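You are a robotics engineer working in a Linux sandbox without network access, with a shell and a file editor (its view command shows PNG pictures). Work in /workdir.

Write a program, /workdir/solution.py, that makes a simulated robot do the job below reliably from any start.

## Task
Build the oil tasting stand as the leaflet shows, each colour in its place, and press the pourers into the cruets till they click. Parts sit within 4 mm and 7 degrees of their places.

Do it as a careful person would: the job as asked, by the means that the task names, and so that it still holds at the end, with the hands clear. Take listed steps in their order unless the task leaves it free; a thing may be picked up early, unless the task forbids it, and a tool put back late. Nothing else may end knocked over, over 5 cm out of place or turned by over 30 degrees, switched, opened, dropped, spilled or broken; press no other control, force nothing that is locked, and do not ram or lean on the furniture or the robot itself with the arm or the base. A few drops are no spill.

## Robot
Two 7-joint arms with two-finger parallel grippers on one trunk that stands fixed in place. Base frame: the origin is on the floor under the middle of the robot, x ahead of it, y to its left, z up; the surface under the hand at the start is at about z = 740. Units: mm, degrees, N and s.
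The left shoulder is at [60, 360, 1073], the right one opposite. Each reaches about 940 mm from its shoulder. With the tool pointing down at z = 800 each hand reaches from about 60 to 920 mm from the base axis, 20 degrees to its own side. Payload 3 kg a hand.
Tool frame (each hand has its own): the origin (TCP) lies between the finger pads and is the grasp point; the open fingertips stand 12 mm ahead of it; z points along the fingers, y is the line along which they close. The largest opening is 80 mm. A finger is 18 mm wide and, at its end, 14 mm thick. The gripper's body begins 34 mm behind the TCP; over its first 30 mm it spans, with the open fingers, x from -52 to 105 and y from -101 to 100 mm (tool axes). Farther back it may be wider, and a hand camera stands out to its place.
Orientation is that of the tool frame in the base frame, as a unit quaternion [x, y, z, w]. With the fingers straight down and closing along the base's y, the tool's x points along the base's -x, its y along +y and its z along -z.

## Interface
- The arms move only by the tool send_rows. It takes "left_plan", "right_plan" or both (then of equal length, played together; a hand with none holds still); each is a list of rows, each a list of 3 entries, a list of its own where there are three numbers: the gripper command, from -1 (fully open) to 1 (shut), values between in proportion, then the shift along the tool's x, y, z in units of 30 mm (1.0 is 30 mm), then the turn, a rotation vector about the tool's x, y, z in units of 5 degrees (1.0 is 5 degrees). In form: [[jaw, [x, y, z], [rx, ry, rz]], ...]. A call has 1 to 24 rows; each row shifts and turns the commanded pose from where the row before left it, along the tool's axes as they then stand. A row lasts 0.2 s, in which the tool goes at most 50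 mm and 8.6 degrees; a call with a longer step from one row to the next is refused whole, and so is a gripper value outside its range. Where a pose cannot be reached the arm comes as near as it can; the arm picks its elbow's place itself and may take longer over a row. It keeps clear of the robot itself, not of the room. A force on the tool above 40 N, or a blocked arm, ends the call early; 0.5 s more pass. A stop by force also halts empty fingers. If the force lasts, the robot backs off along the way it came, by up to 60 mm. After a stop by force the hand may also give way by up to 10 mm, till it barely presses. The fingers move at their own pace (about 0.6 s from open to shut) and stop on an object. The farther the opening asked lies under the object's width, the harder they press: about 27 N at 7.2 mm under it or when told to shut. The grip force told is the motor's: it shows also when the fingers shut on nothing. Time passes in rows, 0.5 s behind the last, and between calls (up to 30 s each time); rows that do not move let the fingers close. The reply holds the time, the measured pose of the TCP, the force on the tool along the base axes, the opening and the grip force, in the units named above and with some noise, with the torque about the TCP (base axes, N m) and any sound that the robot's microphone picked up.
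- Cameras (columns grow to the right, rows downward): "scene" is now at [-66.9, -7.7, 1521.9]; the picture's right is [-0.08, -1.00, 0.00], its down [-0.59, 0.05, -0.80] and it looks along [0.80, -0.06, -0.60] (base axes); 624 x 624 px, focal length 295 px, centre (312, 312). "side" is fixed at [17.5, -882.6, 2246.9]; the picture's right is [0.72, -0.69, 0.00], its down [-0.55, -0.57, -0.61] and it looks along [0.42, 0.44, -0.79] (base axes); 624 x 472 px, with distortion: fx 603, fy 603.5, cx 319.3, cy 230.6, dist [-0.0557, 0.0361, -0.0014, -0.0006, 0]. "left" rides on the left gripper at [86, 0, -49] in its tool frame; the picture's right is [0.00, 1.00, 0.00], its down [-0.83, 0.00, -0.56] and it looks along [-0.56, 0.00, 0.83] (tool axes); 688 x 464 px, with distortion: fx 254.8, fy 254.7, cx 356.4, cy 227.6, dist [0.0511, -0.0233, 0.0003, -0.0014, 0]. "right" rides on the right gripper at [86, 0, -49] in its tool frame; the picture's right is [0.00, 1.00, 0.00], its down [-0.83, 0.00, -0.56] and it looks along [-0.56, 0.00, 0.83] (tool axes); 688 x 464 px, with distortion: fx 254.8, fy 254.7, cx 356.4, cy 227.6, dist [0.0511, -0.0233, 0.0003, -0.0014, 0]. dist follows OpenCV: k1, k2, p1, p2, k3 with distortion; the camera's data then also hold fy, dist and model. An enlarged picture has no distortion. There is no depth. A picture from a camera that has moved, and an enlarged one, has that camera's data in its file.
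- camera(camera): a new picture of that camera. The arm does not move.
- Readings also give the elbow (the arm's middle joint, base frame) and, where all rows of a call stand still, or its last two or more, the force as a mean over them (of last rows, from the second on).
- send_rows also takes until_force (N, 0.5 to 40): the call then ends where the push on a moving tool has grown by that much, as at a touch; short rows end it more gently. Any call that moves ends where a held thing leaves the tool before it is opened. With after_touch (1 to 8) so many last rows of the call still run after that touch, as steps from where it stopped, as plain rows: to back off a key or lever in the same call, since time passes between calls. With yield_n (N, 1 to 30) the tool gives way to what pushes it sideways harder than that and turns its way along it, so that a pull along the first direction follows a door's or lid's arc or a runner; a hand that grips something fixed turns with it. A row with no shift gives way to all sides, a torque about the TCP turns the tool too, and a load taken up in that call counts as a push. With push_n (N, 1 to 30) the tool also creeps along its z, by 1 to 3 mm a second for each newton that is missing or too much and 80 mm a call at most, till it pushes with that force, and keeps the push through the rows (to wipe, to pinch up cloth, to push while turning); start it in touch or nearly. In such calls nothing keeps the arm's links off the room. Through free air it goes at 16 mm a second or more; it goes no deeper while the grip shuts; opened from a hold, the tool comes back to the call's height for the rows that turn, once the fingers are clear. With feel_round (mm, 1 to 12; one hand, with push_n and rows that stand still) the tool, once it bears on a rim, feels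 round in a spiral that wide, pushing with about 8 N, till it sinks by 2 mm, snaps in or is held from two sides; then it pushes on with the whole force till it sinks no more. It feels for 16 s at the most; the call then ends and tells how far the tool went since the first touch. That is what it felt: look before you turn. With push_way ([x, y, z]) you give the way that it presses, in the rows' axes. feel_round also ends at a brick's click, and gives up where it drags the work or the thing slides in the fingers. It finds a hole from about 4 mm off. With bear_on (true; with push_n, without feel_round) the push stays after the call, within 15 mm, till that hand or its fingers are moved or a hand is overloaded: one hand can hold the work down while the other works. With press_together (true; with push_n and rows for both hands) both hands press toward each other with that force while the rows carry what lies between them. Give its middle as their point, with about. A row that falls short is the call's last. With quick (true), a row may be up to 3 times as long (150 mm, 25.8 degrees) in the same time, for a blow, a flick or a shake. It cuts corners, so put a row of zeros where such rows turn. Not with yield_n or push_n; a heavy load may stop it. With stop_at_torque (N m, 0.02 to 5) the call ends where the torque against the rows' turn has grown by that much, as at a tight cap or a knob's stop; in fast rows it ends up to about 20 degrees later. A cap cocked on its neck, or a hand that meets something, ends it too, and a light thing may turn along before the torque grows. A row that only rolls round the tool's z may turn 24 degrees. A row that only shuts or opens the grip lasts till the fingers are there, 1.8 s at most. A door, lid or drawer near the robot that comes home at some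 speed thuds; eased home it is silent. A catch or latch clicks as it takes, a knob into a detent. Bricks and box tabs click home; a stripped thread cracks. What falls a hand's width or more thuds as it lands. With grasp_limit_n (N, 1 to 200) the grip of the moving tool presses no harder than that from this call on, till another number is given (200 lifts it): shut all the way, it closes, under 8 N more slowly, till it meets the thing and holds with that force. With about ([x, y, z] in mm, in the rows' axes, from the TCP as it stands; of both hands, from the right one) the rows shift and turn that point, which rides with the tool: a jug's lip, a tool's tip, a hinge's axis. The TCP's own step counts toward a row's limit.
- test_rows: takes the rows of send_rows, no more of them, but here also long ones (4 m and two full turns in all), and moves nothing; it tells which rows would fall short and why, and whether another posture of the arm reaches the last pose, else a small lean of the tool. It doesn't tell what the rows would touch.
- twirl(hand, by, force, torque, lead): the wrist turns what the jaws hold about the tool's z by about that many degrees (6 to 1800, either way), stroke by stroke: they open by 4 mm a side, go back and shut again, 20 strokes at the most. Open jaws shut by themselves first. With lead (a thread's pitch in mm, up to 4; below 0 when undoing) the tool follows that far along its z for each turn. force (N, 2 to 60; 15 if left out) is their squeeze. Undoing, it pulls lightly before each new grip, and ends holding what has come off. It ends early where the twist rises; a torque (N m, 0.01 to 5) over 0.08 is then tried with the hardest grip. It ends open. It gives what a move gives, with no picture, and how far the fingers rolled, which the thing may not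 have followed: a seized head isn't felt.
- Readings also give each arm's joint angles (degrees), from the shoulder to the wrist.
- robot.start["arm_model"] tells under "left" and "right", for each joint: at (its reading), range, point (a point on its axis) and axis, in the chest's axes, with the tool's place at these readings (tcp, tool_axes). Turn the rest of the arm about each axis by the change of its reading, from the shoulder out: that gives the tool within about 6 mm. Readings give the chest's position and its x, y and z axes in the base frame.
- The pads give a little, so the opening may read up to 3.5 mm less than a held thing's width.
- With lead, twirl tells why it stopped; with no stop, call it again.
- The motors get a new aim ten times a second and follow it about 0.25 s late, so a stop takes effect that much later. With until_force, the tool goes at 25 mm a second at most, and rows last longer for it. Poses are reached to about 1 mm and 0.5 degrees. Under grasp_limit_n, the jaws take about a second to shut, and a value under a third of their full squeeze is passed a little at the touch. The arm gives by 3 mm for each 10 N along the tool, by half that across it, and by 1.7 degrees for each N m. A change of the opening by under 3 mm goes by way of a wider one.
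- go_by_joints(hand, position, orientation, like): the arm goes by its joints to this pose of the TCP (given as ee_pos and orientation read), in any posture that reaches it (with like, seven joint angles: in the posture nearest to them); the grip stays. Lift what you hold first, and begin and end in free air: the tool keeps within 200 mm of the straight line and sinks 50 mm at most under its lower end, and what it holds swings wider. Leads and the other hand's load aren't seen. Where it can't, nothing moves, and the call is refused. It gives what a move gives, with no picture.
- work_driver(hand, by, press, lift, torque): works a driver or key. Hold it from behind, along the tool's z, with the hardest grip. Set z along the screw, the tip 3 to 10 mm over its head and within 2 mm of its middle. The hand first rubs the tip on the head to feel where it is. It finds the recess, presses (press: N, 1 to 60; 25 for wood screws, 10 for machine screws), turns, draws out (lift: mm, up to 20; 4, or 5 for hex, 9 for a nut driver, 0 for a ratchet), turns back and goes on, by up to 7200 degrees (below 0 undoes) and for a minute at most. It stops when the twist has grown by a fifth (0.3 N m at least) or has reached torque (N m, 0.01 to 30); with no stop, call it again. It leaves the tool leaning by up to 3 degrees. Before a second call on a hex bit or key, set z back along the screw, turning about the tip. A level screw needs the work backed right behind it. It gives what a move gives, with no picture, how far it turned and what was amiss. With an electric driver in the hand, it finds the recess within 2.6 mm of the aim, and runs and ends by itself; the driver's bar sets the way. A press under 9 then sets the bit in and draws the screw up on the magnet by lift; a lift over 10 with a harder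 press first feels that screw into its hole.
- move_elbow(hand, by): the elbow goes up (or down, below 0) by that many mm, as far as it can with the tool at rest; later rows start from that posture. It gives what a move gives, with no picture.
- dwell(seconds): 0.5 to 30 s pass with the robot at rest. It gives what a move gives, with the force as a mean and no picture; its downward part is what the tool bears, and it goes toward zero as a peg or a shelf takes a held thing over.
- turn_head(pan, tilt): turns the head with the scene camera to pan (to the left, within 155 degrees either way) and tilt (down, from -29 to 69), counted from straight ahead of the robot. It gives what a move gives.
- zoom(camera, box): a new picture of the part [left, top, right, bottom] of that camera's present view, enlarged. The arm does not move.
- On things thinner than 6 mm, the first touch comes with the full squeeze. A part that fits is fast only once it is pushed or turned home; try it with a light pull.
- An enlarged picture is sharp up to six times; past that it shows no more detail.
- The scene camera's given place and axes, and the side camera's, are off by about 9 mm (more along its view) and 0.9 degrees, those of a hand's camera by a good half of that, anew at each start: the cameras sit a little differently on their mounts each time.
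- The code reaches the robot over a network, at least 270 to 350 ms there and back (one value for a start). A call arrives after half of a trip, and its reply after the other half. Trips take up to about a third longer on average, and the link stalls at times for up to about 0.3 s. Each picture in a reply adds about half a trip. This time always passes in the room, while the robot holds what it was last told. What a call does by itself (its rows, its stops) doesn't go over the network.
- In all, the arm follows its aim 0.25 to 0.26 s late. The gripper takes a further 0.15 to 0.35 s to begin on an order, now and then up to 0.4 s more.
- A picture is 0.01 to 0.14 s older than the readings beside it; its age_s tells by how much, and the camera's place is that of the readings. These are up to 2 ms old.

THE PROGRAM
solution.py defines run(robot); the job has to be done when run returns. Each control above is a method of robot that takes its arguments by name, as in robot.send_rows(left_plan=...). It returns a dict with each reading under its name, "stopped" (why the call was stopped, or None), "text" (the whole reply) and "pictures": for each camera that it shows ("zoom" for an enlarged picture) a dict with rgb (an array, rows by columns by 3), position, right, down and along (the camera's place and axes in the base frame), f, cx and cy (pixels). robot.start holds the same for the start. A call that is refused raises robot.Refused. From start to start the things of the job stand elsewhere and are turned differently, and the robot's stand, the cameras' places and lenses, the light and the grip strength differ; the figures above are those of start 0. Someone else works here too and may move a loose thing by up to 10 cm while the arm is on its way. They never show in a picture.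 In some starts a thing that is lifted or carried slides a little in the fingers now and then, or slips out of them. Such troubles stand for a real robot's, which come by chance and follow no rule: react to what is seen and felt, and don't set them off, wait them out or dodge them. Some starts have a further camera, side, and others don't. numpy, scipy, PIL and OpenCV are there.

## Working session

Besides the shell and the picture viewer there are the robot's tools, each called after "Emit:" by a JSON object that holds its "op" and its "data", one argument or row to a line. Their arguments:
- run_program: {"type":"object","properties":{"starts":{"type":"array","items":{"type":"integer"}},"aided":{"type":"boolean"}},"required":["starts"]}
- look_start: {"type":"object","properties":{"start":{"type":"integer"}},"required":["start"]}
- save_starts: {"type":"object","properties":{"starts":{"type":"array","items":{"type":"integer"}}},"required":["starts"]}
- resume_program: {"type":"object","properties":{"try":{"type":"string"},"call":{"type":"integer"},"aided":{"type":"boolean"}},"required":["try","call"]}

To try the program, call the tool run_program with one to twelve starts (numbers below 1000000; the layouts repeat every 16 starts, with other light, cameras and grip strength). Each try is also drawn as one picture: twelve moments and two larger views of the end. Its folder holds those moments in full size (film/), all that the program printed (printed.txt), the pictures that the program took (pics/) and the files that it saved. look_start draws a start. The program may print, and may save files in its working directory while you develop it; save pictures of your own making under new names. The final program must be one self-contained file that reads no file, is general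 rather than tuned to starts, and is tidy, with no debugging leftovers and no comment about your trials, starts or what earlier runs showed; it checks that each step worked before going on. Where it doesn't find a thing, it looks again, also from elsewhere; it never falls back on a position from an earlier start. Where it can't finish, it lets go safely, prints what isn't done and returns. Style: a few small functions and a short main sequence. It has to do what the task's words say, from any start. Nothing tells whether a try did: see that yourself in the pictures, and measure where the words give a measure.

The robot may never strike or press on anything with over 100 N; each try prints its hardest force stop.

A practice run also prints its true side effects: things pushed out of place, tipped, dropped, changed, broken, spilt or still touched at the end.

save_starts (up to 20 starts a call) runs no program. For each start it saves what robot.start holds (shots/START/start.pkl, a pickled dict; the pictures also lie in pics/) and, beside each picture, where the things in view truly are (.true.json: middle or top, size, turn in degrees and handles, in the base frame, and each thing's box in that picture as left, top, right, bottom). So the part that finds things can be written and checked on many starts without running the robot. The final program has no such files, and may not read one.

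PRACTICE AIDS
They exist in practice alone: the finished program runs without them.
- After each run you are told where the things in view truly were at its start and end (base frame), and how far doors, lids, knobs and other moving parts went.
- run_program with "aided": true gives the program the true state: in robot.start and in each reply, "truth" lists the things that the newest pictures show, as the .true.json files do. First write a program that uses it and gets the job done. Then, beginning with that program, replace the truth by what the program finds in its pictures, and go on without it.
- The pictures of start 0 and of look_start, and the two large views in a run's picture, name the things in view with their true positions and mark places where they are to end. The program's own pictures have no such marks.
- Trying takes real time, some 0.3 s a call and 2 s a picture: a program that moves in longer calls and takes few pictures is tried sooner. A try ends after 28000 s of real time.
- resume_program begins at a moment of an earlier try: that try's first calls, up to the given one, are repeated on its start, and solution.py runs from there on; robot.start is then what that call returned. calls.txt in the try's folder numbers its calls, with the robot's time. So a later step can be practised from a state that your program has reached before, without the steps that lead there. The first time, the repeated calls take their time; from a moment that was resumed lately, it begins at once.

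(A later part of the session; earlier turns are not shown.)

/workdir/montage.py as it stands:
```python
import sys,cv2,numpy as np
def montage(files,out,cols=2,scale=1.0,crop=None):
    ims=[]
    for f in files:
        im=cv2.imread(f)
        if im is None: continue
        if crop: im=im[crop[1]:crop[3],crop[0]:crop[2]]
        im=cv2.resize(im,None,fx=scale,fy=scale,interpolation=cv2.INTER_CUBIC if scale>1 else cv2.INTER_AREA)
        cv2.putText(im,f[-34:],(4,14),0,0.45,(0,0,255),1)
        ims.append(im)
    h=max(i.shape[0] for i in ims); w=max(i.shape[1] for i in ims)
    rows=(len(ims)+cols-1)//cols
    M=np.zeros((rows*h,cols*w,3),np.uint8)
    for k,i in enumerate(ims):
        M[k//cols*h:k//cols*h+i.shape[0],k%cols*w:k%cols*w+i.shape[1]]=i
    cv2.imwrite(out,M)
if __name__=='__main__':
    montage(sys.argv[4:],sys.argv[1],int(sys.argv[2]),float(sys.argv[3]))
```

View /workdir/v/a.png

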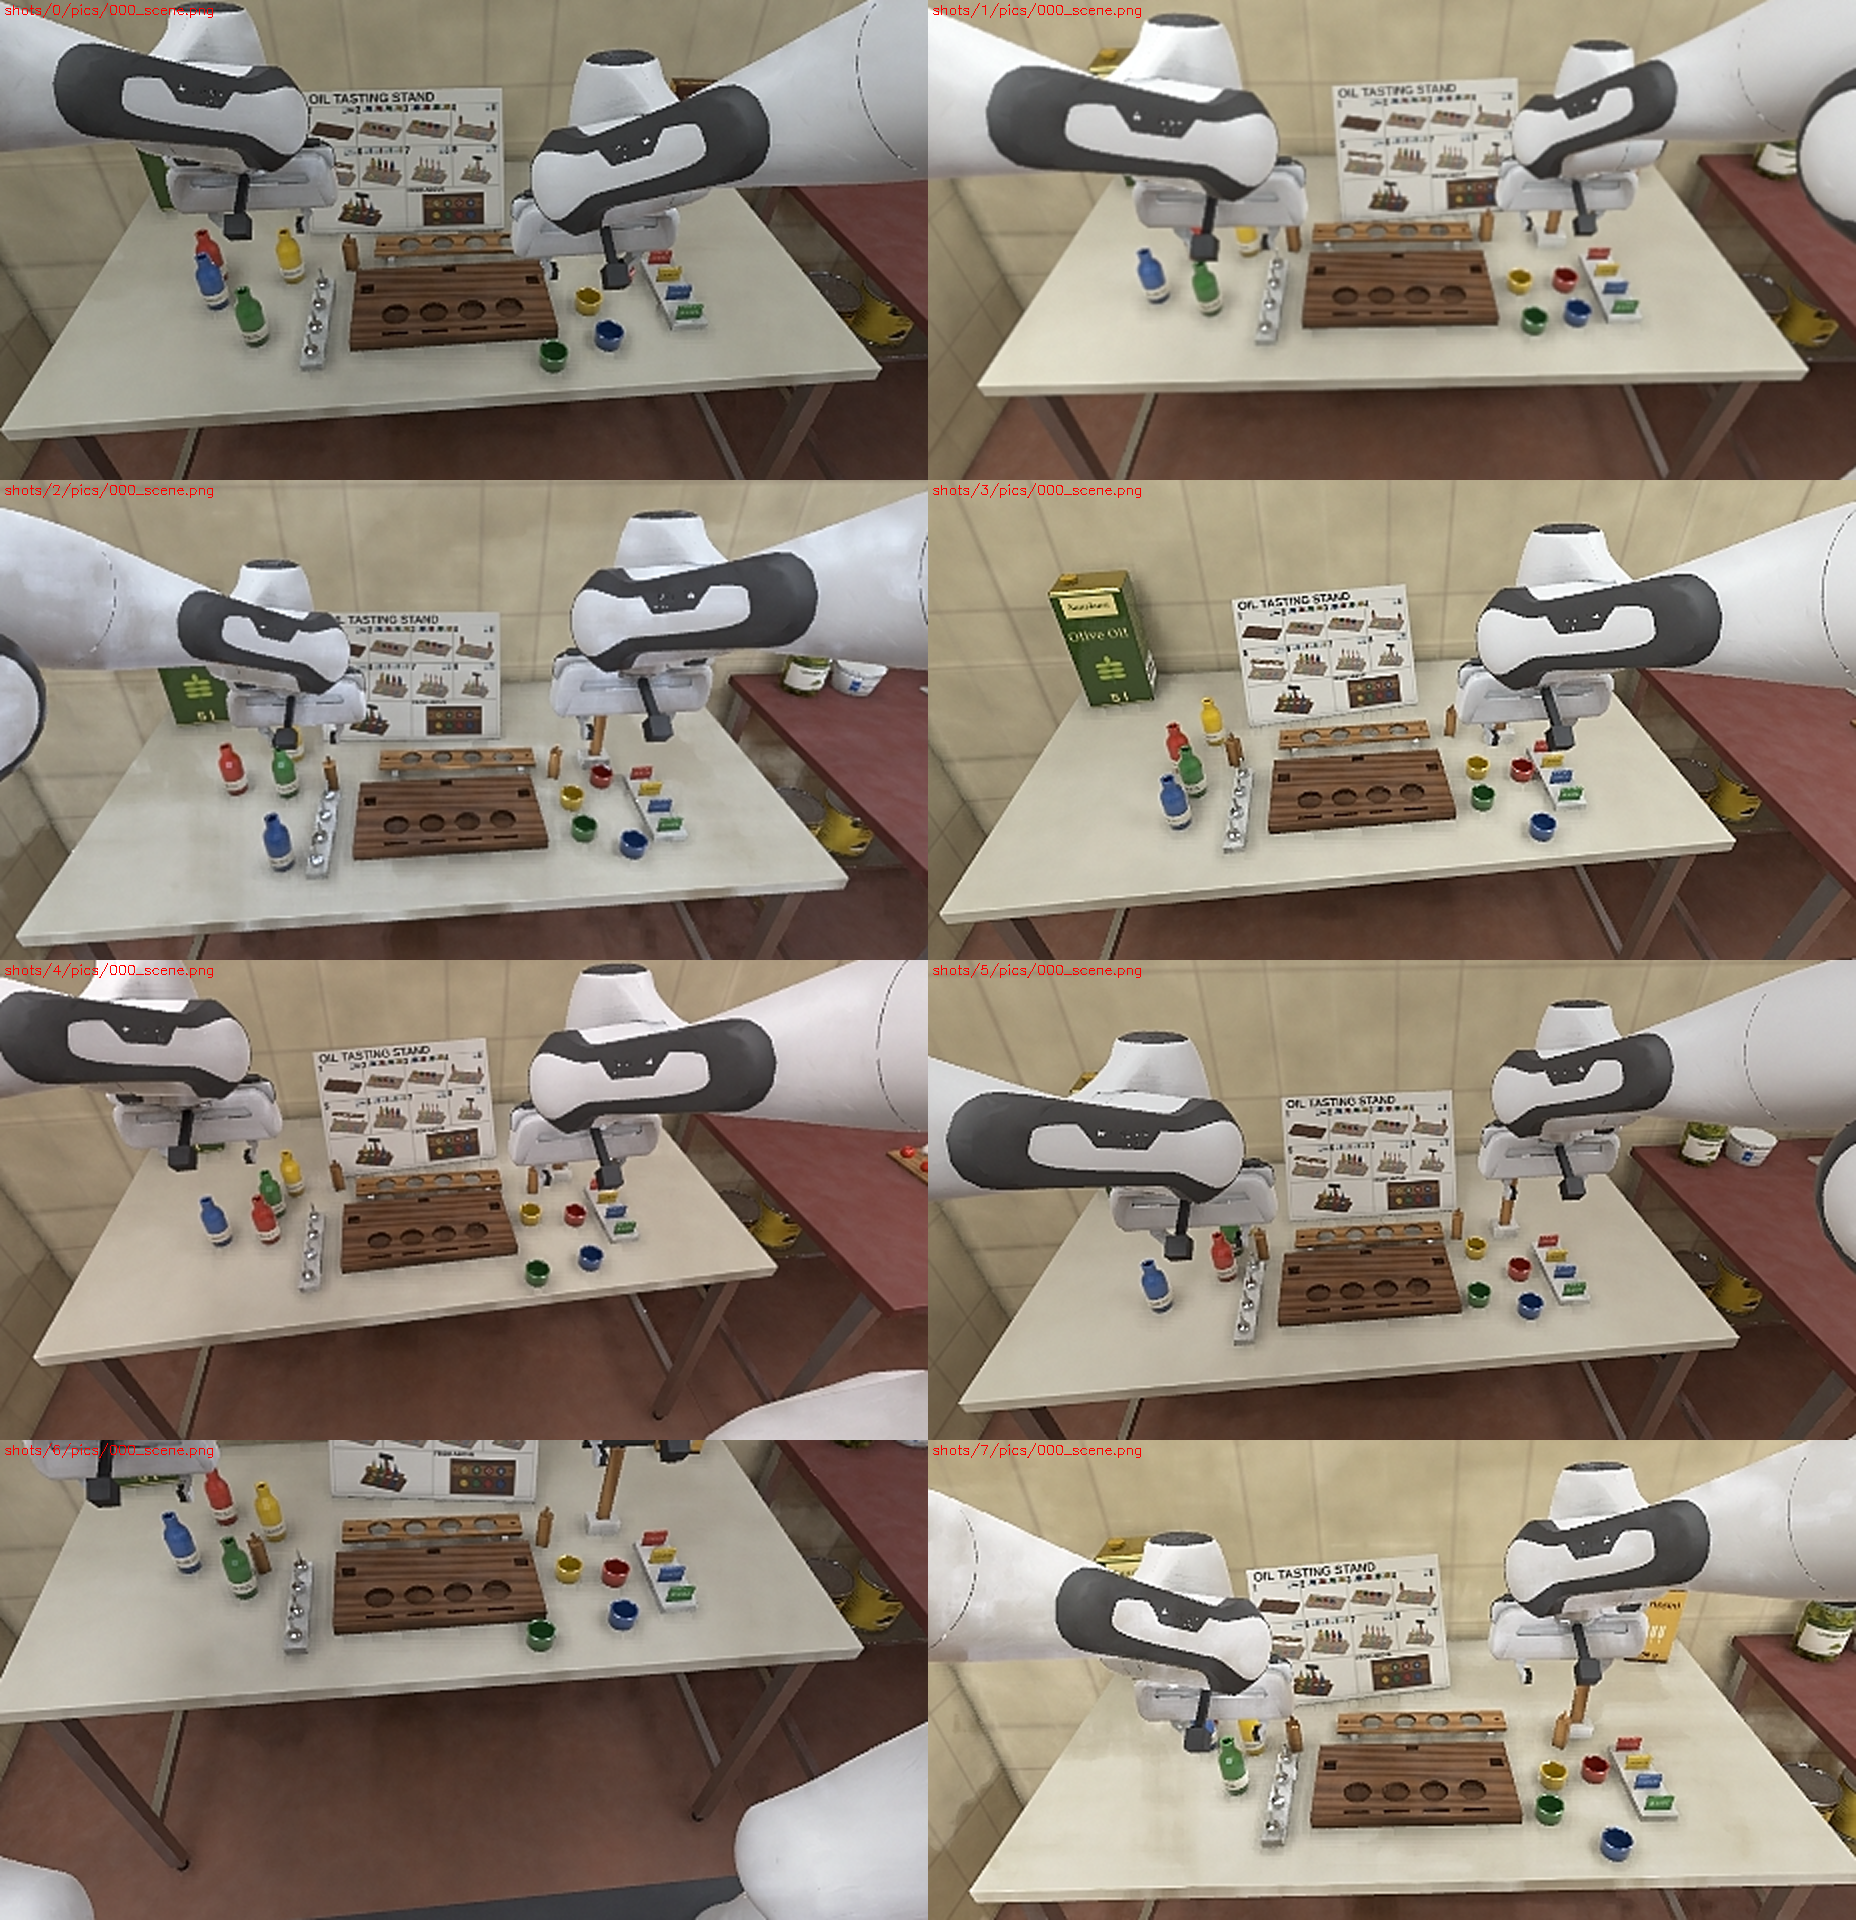

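View /workdir/v/b.png

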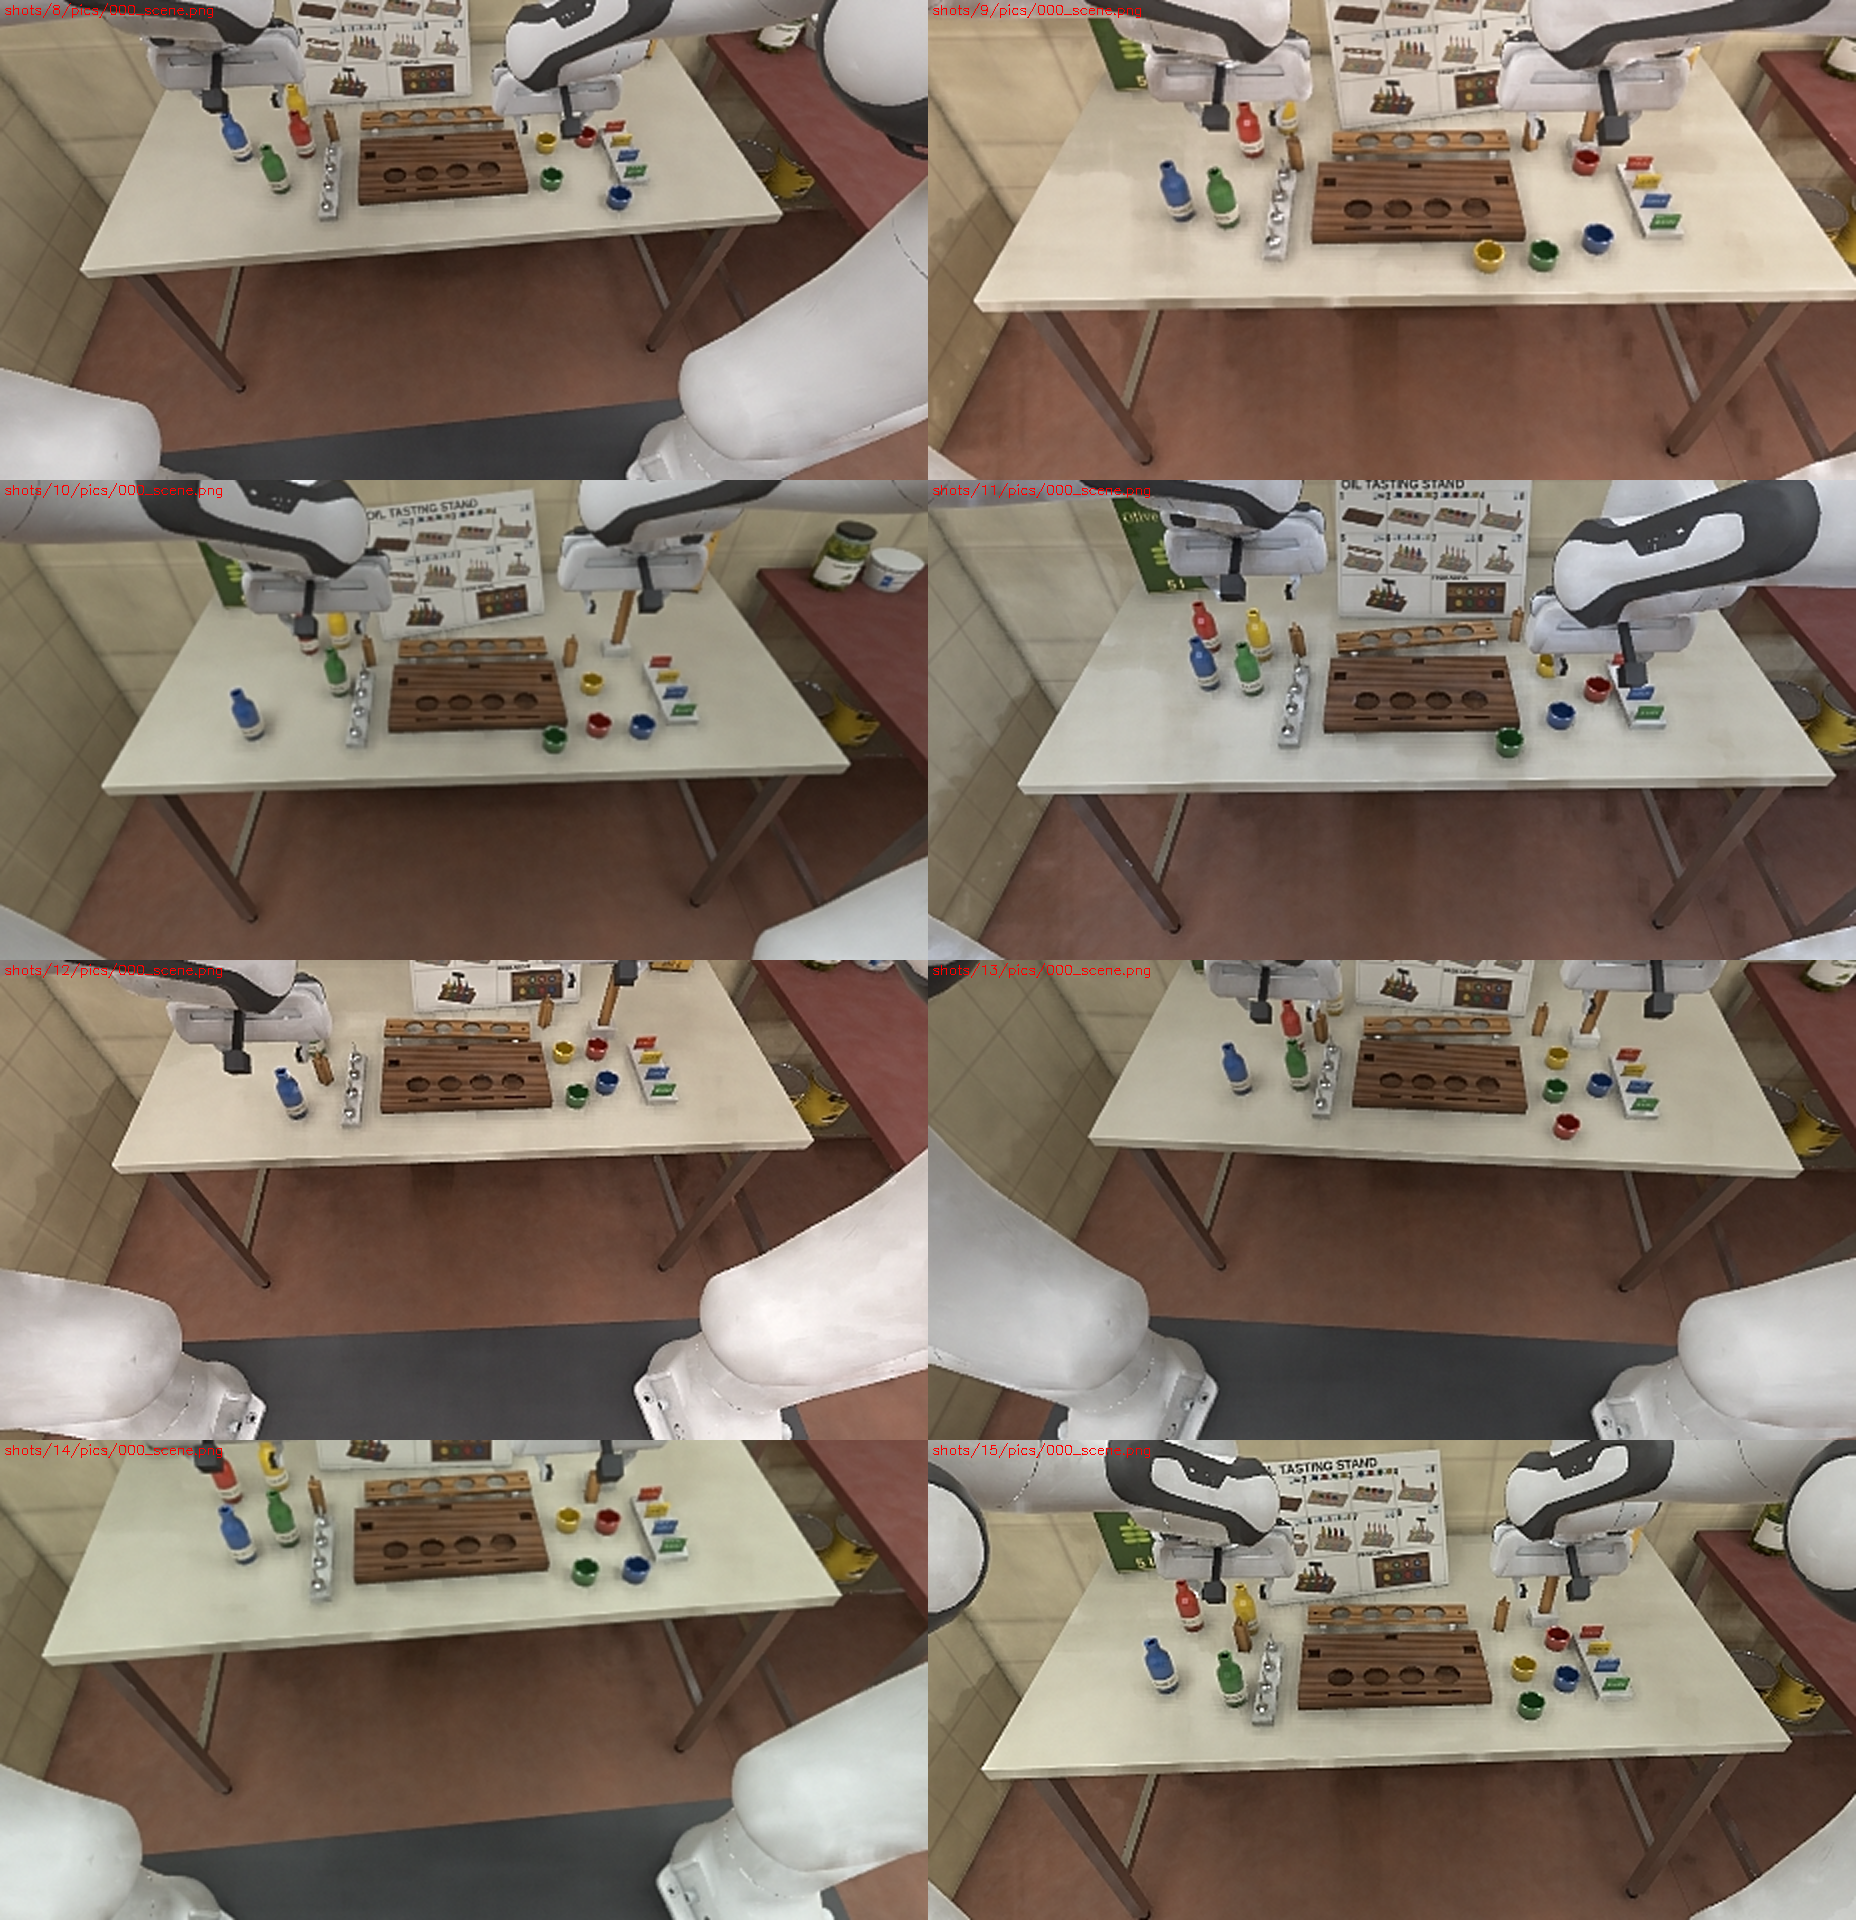

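```bash
cd /workdir; cat > solution.py <<'E'
import numpy as np, cv2, time, pickle
from scipy.spatial.transform import Rotation as Rot
DOWN=Rot.from_quat([0,1,0,0])
def ori(yaw=0,pitch=0):
    return Rot.from_euler('z',yaw,degrees=True)*Rot.from_euler('y',pitch,degrees=True)*DOWN
def run(robot):
    st={'r':robot.start}
    def move(hand,p,R,jaw=-1):
        r=st['r']; p0=np.array(r[hand+'_ee_pos']); R0=Rot.from_quat(r[hand+'_orientation'])
        rv=(R0.inv()*R).as_rotvec(); d=np.array(p)-p0
        n=int(max(1,np.ceil(np.linalg.norm(d)/45),np.ceil(np.degrees(np.linalg.norm(rv))/8)))
        rows=[[jaw,((R0*Rot.from_rotvec(rv*i/n)).inv().apply(d/n)/30).tolist(),(np.degrees(rv)/n/5).tolist()] for i in range(n)]
        t=time.time()
        for k in range(0,n,24):
            st['r']=robot.send_rows(**{hand+'_plan':rows[k:k+24]})
        print('move',hand,p,time.time()-t,list(st['r'].get('pictures',{}).keys())); print(st['r']['text'])
    move('left',[500,480,1050],ori())
    move('right',[500,-480,1050],ori())
    r=robot.turn_head(pan=-3,tilt=38); print(r['text'],list(r['pictures']))
    r=robot.camera(camera='scene'); print(r['text'])
    c=r['pictures']['scene']
    def proj(c,p):
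        d=np.array(p)-c['position']; z=d@c['along']; return c['cx']+c['f']*(d@c['right'])/z,c['cy']+c['f']*(d@c['down'])/z
    for p,h in [([1040,-30,860],62),([1040,60,900],30),([1040,-110,900],30),([1040,60,800],30),([1040,-110,800],30),([760,-60,760],70),([780,280,780],70),([720,-370,780],70),([700,170,760],40),([865,-385,850],45)]:
        u,v=proj(c,p)
        r=robot.zoom(camera='scene',box=[int(u-h),int(v-h),int(u+h),int(v+h)])
        print(r['text'],{k:(x if k!='rgb' else x.shape) for k,x in r['pictures']['zoom'].items()})
    move('left',[700,150,950],ori())
    robot.camera(camera='left')
    robot.zoom(camera='left',box=[256,80,456,280])
    move('left',[760,-20,1000],ori(0,-25))
    robot.camera(camera='left')
    robot.zoom(camera='left',box=[200,100,500,400])
E
```

```text
(no output)
```

Emit:
{"op": "run_program", "data": {
  "starts": [0],
  "aided": true
}}

```text
start 0: the program ran to its end; ended at 21 s after 20 calls; force stops 0; side effects: none; picture: runs/002_start0/film.png
truly, at the start (base frame, mm): oak post middle [848.0, 141.0, 782.0], turned -98.0 degrees; oak post middle [883.0, -281.0, 782.0], turned -118.0 degrees; cruet rail middle [883.0, -76.0, 757.0], turned -92.0 degrees; lemon oil cruet middle [827.0, 255.0, 797.0], turned -85.0 degrees; dipping dish middle [695.0, -300.0, 755.0], turned -79.0 degrees; lemon tile middle [740.0, -465.0, 765.0], turned -90.0 degrees; basil oil cruet middle [668.0, 295.0, 797.0], turned -106.0 degrees; dipping dish middle [572.0, -210.0, 755.0], turned -115.0 degrees; basil tile middle [640.0, -465.0, 765.0], turned -90.0 degrees; chilli oil cruet middle [836.0, 407.0, 797.0], turned -83.0 degrees; dipping dish middle [766.0, -381.0, 755.0], turned -80.0 degrees; chilli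 tile middle [790.0, -465.0, 765.0], turned -90.0 degrees; garlic oil cruet middle [766.0, 386.0, 797.0], turned -90.0 degrees; dipping dish middle [609.0, -314.0, 755.0], turned -100.0 degrees; garlic tile middle [690.0, -465.0, 765.0], turned -90.0 degrees; tasting sign middle [865.0, -385.0, 855.0], turned -90.0 degrees
truly, at the end (base frame, mm): oak post middle [848.0, 141.0, 782.0], turned -98.0 degrees; oak post middle [883.0, -281.0, 782.0], turned -118.0 degrees; cruet rail middle [883.0, -76.0, 757.0], turned -92.0 degrees; lemon oil cruet middle [827.0, 255.0, 797.0], turned -85.0 degrees; dipping dish middle [695.0, -300.0, 755.0], turned -79.0 degrees; lemon tile middle [740.0, -465.0, 765.0], turned -90.0 degrees; basil oil cruet middle [668.0, 295.0, 797.0], turned -106.0 degrees; dipping dish middle [572.0, -210.0, 755.0], turned -115.0 degrees; basil tile middle [640.0, -465.0, 765.0], turned -90.0 degrees; chilli oil cruet middle [836.0, 407.0, 797.0], turned -83.0 degrees; dipping dish middle [766.0, -381.0, 755.0], turned -80.0 degrees; chilli tile middle [790.0, -465.0, 765.0], turned -90.0 degrees; garlic oil cruet middle [766.0, 386.0, 797.0], turned -90.0 degrees; dipping dish middle [609.0, -314.0, 755.0], turned -100.0 degrees; garlic tile middle [690.0, -465.0, 765.0], turned -90.0 degrees; tasting sign middle [865.0, -385.0, 855.0], turned -90.0 degrees
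 -5.2, 1519.4]), 'right': array([-0.0538, -0.9986,  0.    ]), 'down': array([-0.6153,  0.0331, -0.7876]), 'along': array([ 0.7865, -0.0424, -0.6162]), 'f': 1314.7, 'cx': -75.8, 'cy': 209.5, 'age_s': 0.03, 'rgb': (624, 624, 3)}
7.80 times; it has an f, cx and cy of its own {'position': array([ -67.8,   -5.2, 1519.4]), 'right': array([-0.0538, -0.9986,  0.    ]), 'down': array([-0.6153,  0.0331, -0.7876]), 'along': array([ 0.7865, -0.0424, -0.6162]), 'f': 2300.7, 'cx': 780.0, 'cy': 31.2, 'age_s': 0.05, 'rgb': (624, 624, 3)}
6.93 times; it has an f, cx and cy of its own {'position': array([ -67.8,   -5.2, 1519.4]), 'right': array([-0.0538, -0.9986,  0.    ]), 'down': array([-0.6153,  0.0331, -0.7876]), 'along': array([ 0.7865, -0.0424, -0.6162]), 'f': 2045.1, 'cx': -263.5, 'cy': 422.9, 'age_s': 0.04, 'rgb': (624, 624, 3)}
move left [700, 150, 950] 1.9521095752716064 []
time_s: 16.4
left_ee_pos: [701.5, 149.8, 953.4]
left_orientation: [0.0, 1.0, 0.0, 0.0]
left_force: [-0.2, 0.0, -0.1]
left_torque: [-0.01, -0.01, -0.01]
left_finger_gap: 79.5
left_gripper_force: 0.0
left_joint angles: [15.9, 28.7, 2.6, 95.9, -1.5, 55.4, 19.0]
left_elbow: [276.5, 296.3, 1308.9]
right_ee_pos: [502.0, -478.3, 1053.6]
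right_orientation: [0.0, 1.0, 0.0, 0.0]
right_force: [0.2, 0.2, 0.3]
right_torque: [0.02, 0.0, -0.01]
right_finger_gap: 79.8
right_gripper_force: 0.1
right_joint angles: [-2.4, -14.6, -12.1, 137.1, -3.6, 57.2, -12.1]
right_elbow: [56.8, -375.9, 1399.5]
left joints allow a turn about the tool's z of: [250.0, -110.0]
chest position: [-0.2, -0.1, 1072.9]
chest axes: [[1.0, 0.0, 0.0], [0.0, 1.0, 0.0], [0.0, 0.0, 1.0]]
head pan, tilt: [-3.1, 38.0]
move left [760, -20, 1000] 1.5203971862792969 []
time_s: 19.3
left_ee_pos: [756.7, -17.2, 997.3]
left_orientation: [-0.001, 0.976, 0.001, 0.216]
left_force: [0.6, -0.8, 0.3]
left_torque: [0.0, 0.02, 0.01]
left_finger_gap: 79.5
left_gripper_force: 0.0
left_joint angles: [32.4, 38.0, -3.0, 81.0, -16.5, 40.4, 41.2]
left_elbow: [284.9, 226.2, 1271.0]
right_ee_pos: [502.1, -478.4, 1053.5]
right_orientation: [0.0, 1.0, 0.0, 0.0]
right_force: [0.3, 0.4, 0.3]
right_torque: [0.01, 0.01, -0.03]
right_finger_gap: 79.8
right_gripper_force: 0.0
right_joint angles: [-2.4, -14.6, -12.1, 137.1, -3.6, 57.2, -12.1]
right_elbow: [56.8, -375.9, 1399.5]
left joints allow a turn about the tool's z of: [270.0, -100.0]
chest position: [-0.1, -0.1, 1072.9]
chest axes: [[1.0, 0.0, -0.0001], [0.0, 1.0, 0.0], [0.0001, 0.0, 1.0]]
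head pan, tilt: [-3.1, 38.0]
```

```bash
cd /workdir; ls -R runs/002_start0; cat runs/002_start0/calls.txt; head -70 runs/002_start0/printed.txt
```

```text
runs/002_start0:
calls.txt
film
film.png
pics
printed.txt
solution.py

runs/002_start0/film:
00_0s.png
01_0s.png
02_6s.png
03_6s.png
04_7s.png
05_7s.png
06_13s.png
07_13s.png
08_19s.png
09_19s.png
10_21s.png
11_21s.png

runs/002_start0/pics:
000_left.json
000_left.png
000_right.json
000_right.png
000_scene.json
000_scene.png
000_side.json
000_side.png
005_scene.json
005_scene.png
006_zoom.json
006_zoom.png
007_zoom.json
007_zoom.png
008_zoom.json
008_zoom.png
009_zoom.json
009_zoom.png
010_zoom.json
010_zoom.png
011_zoom.json
011_zoom.png
012_zoom.json
012_zoom.png
013_zoom.json
013_zoom.png
014_zoom.json
014_zoom.png
015_zoom.json
015_zoom.png
018_left.json
018_left.png
019_zoom.json
019_zoom.png
022_left.json
022_left.png
023_zoom.json
023_zoom.png
1 2.9 s send_rows
2 5.7 s send_rows
3 7.0 s turn_head
4 7.4 s camera
5 7.9 s zoom
6 8.4 s zoom
7 9.0 s zoom
8 9.5 s zoom
9 10.0 s zoom
10 10.6 s zoom
11 11.1 s zoom
12 11.7 s zoom
13 12.2 s zoom
14 12.8 s zoom
15 16.4 s send_rows
16 16.8 s camera
17 17.3 s zoom
18 19.3 s send_rows
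19 19.7 s camera
20 20.3 s zoom
move left [500, 480, 1050] 1.3410634994506836 []
time_s: 2.9
left_ee_pos: [499.7, 478.3, 1048.4]
left_orientation: [0.0, 1.0, 0.0, 0.0]
left_force: [0.3, -0.2, 0.8]
left_torque: [0.01, 0.01, -0.01]
left_finger_gap: 79.5
left_gripper_force: 0.1
left_joint angles: [-1.9, -14.7, -12.6, 137.9, -3.8, 56.4, -12.1]
left_elbow: [57.4, 377.0, 1399.3]
right_ee_pos: [496.7, -219.0, 1013.8]
right_orientation: [0.0, 1.0, 0.0, 0.0]
right_force: [-0.2, 0.6, -0.8]
right_torque: [0.01, 0.0, 0.01]
right_finger_gap: 79.8
right_gripper_force: 0.0
right_joint angles: [11.2, -11.0, 6.6, 140.0, 1.6, 51.0, 16.7]
right_elbow: [80.3, -348.4, 1401.4]
left joints allow a turn about the tool's z of: [240.0, -130.0]
chest position: [-0.2, -0.1, 1072.9]
chest axes: [[1.0, 0.0, 0.0], [0.0, 1.0, 0.0], [0.0, 0.0, 1.0]]
head pan, tilt: [-4.5, 36.6]
move right [500, -480, 1050] 1.2586610317230225 []
time_s: 5.7
left_ee_pos: [500.4, 477.3, 1049.3]
left_orientation: [0.0, 1.0, 0.0, 0.0]
left_force: [-0.2, 1.3, 0.3]
left_torque: [-0.02, -0.01, 0.04]
left_finger_gap: 79.5
left_gripper_force: 0.0
left_joint angles: [-1.9, -14.6, -12.6, 137.8, -3.8, 56.6, -12.0]
left_elbow: [56.9, 378.1, 1398.3]
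right_ee_pos: [502.0, -478.7, 1053.4]
right_orientation: [0.001, 1.0, 0.0, 0.0]
right_force: [0.7, 0.3, -1.0]
right_torque: [-0.01, -0.02, 0.01]
right_finger_gap: 79.8
right_gripper_force: 0.2
right_joint angles: [-2.4, -14.5, -12.2, 137.1, -3.6, 57.2, -12.1]
right_elbow: [56.8, -375.9, 1399.5]
right joints allow a turn about the tool's z of: [130.0, -240.0]
chest position: [-0.2, -0.1, 1072.9]
chest axes: [[1.0, -0.0001, 0.0], [0.0001, 1.0, 0.0], [0.0, 0.0, 1.0]]
head pan, tilt: [-4.5, 36.6]
time_s: 7.0
left_ee_pos: [500.3, 477.3, 1049.3]
left_orientation: [0.0, 1.0, 0.0, 0.0]
left_force: [-0.6, -0.5, -0.4]
left_torque: [0.04, -0.02, 0.0]
left_finger_gap: 79.5
left_gripper_force: 0.0
left_joint angles: [-1.9, -14.6, -12.6, 137.8, -3.8, 56.6, -12.0]
left_elbow: [56.9, 378.1, 1398.3]
right_ee_pos: [501.8, -478.3, 1053.6]
right_orientation: [0.0, 1.0, 0.0, 0.0]
right_force: [-0.5, -1.1, 0.5]
right_torque: [0.02, 0.0, 0.01]
right_finger_gap: 79.8
right_gripper_force: 0.0
right_joint angles: [-2.4, -14.6, -12.1, 137.1, -3.6, 57.2, -12.1]
right_elbow: [56.8, -375.9, 1399.5]
chest position: [-0.2, -0.1, 1072.9]
chest axes: [[1.0, 0.0, 0.0], [0.0, 1.0, 0.0], [0.0, 0.0, 1.0]]
head pan, tilt: [-3.1, 38.0] []
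taken
5.03 times; it has an f, cx and cy of its own {'position': array([ -67.8,   -5.2, 1519.4]), 'right': array([-0.0538, -0.9986,  0.    ]), 'down': array([-0.6153,  0.0331, -0.7876]), 'along': array([ 0.7865, -0.0424, -0.6162]), 'f': 1484.3, 'cx': 357.3, 'cy': 503.2, 'age_s': 0.039, 'rgb': (624, 624, 3)}
10.40 times; it has an f, cx and cy of its own {'position': array([ -67.8,   -5.2, 1519.4]), 'right': array([-0.0538, -0.9986,  0.    ]), 'down': array([-0.6153,  0.0331, -0.7876]), 'along': array([ 0.7865, -0.0424, -0.6162]), 'f': 3067.6, 'cx': 624.0, 'cy': 790.4, 'age_s': 0.049, 'rgb': (624, 624, 3)}
10.40 times; it has an f, cx and cy of its own {'position': array([ -67.8,   -5.2, 1519.4]), 'right': array([-0.0538, -0.9986,  0.    ]), 'down': array([-0.6153,  0.0331, -0.7876]), 'along': array([ 0.7865, -0.0424, -0.6162]), 'f': 3067.6, 'cx': 208.0, 'cy': 800.8, 'age_s': 0.042, 'rgb': (624, 624, 3)}
10.40 times; it has an f, cx and cy of its own {'position': array([ -67.8,   -5.2, 1519.4]), 'right': array([-0.0538, -0.9986,  0.    ]), 'down': array([-0.6153,  0.0331, -0.7876]), 'along': array([ 0.7865, -0.0424, -0.6162]), 'f': 3067.6, 'cx': 613.6, 'cy': 582.4, 'age_s': 0.049, 'rgb': (624, 624, 3)}
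10.40 times; it has an f, cx and cy of its own {'position': array([ -67.8,   -5.2, 1519.4]), 'right': array([-0.0538, -0.9986,  0.    ]), 'down': array([-0.6153,  0.0331, -0.7876]), 'along': array([ 0.7865, -0.0424, -0.6162]), 'f': 3067.6, 'cx': 208.0, 'cy': 592.8, 'age_s': 0.039, 'rgb': (624, 624, 3)}
```

```bash
cd /workdir; P=runs/002_start0/pics; python3 montage.py v/a.png 2 1.4 $P/007_zoom.png $P/008_zoom.png $P/009_zoom.png $P/010_zoom.png;  python3 montage.py v/b.png 3 1 $P/006_zoom.png $P/011_zoom.png $P/012_zoom.png $P/013_zoom.png $P/014_zoom.png $P/015_zoom.png; python3 montage.py v/c.png 2 1.2 $P/018_left.png $P/019_zoom.png $P/022_left.png $P/023_zoom.png
```

```text
(no output)
```

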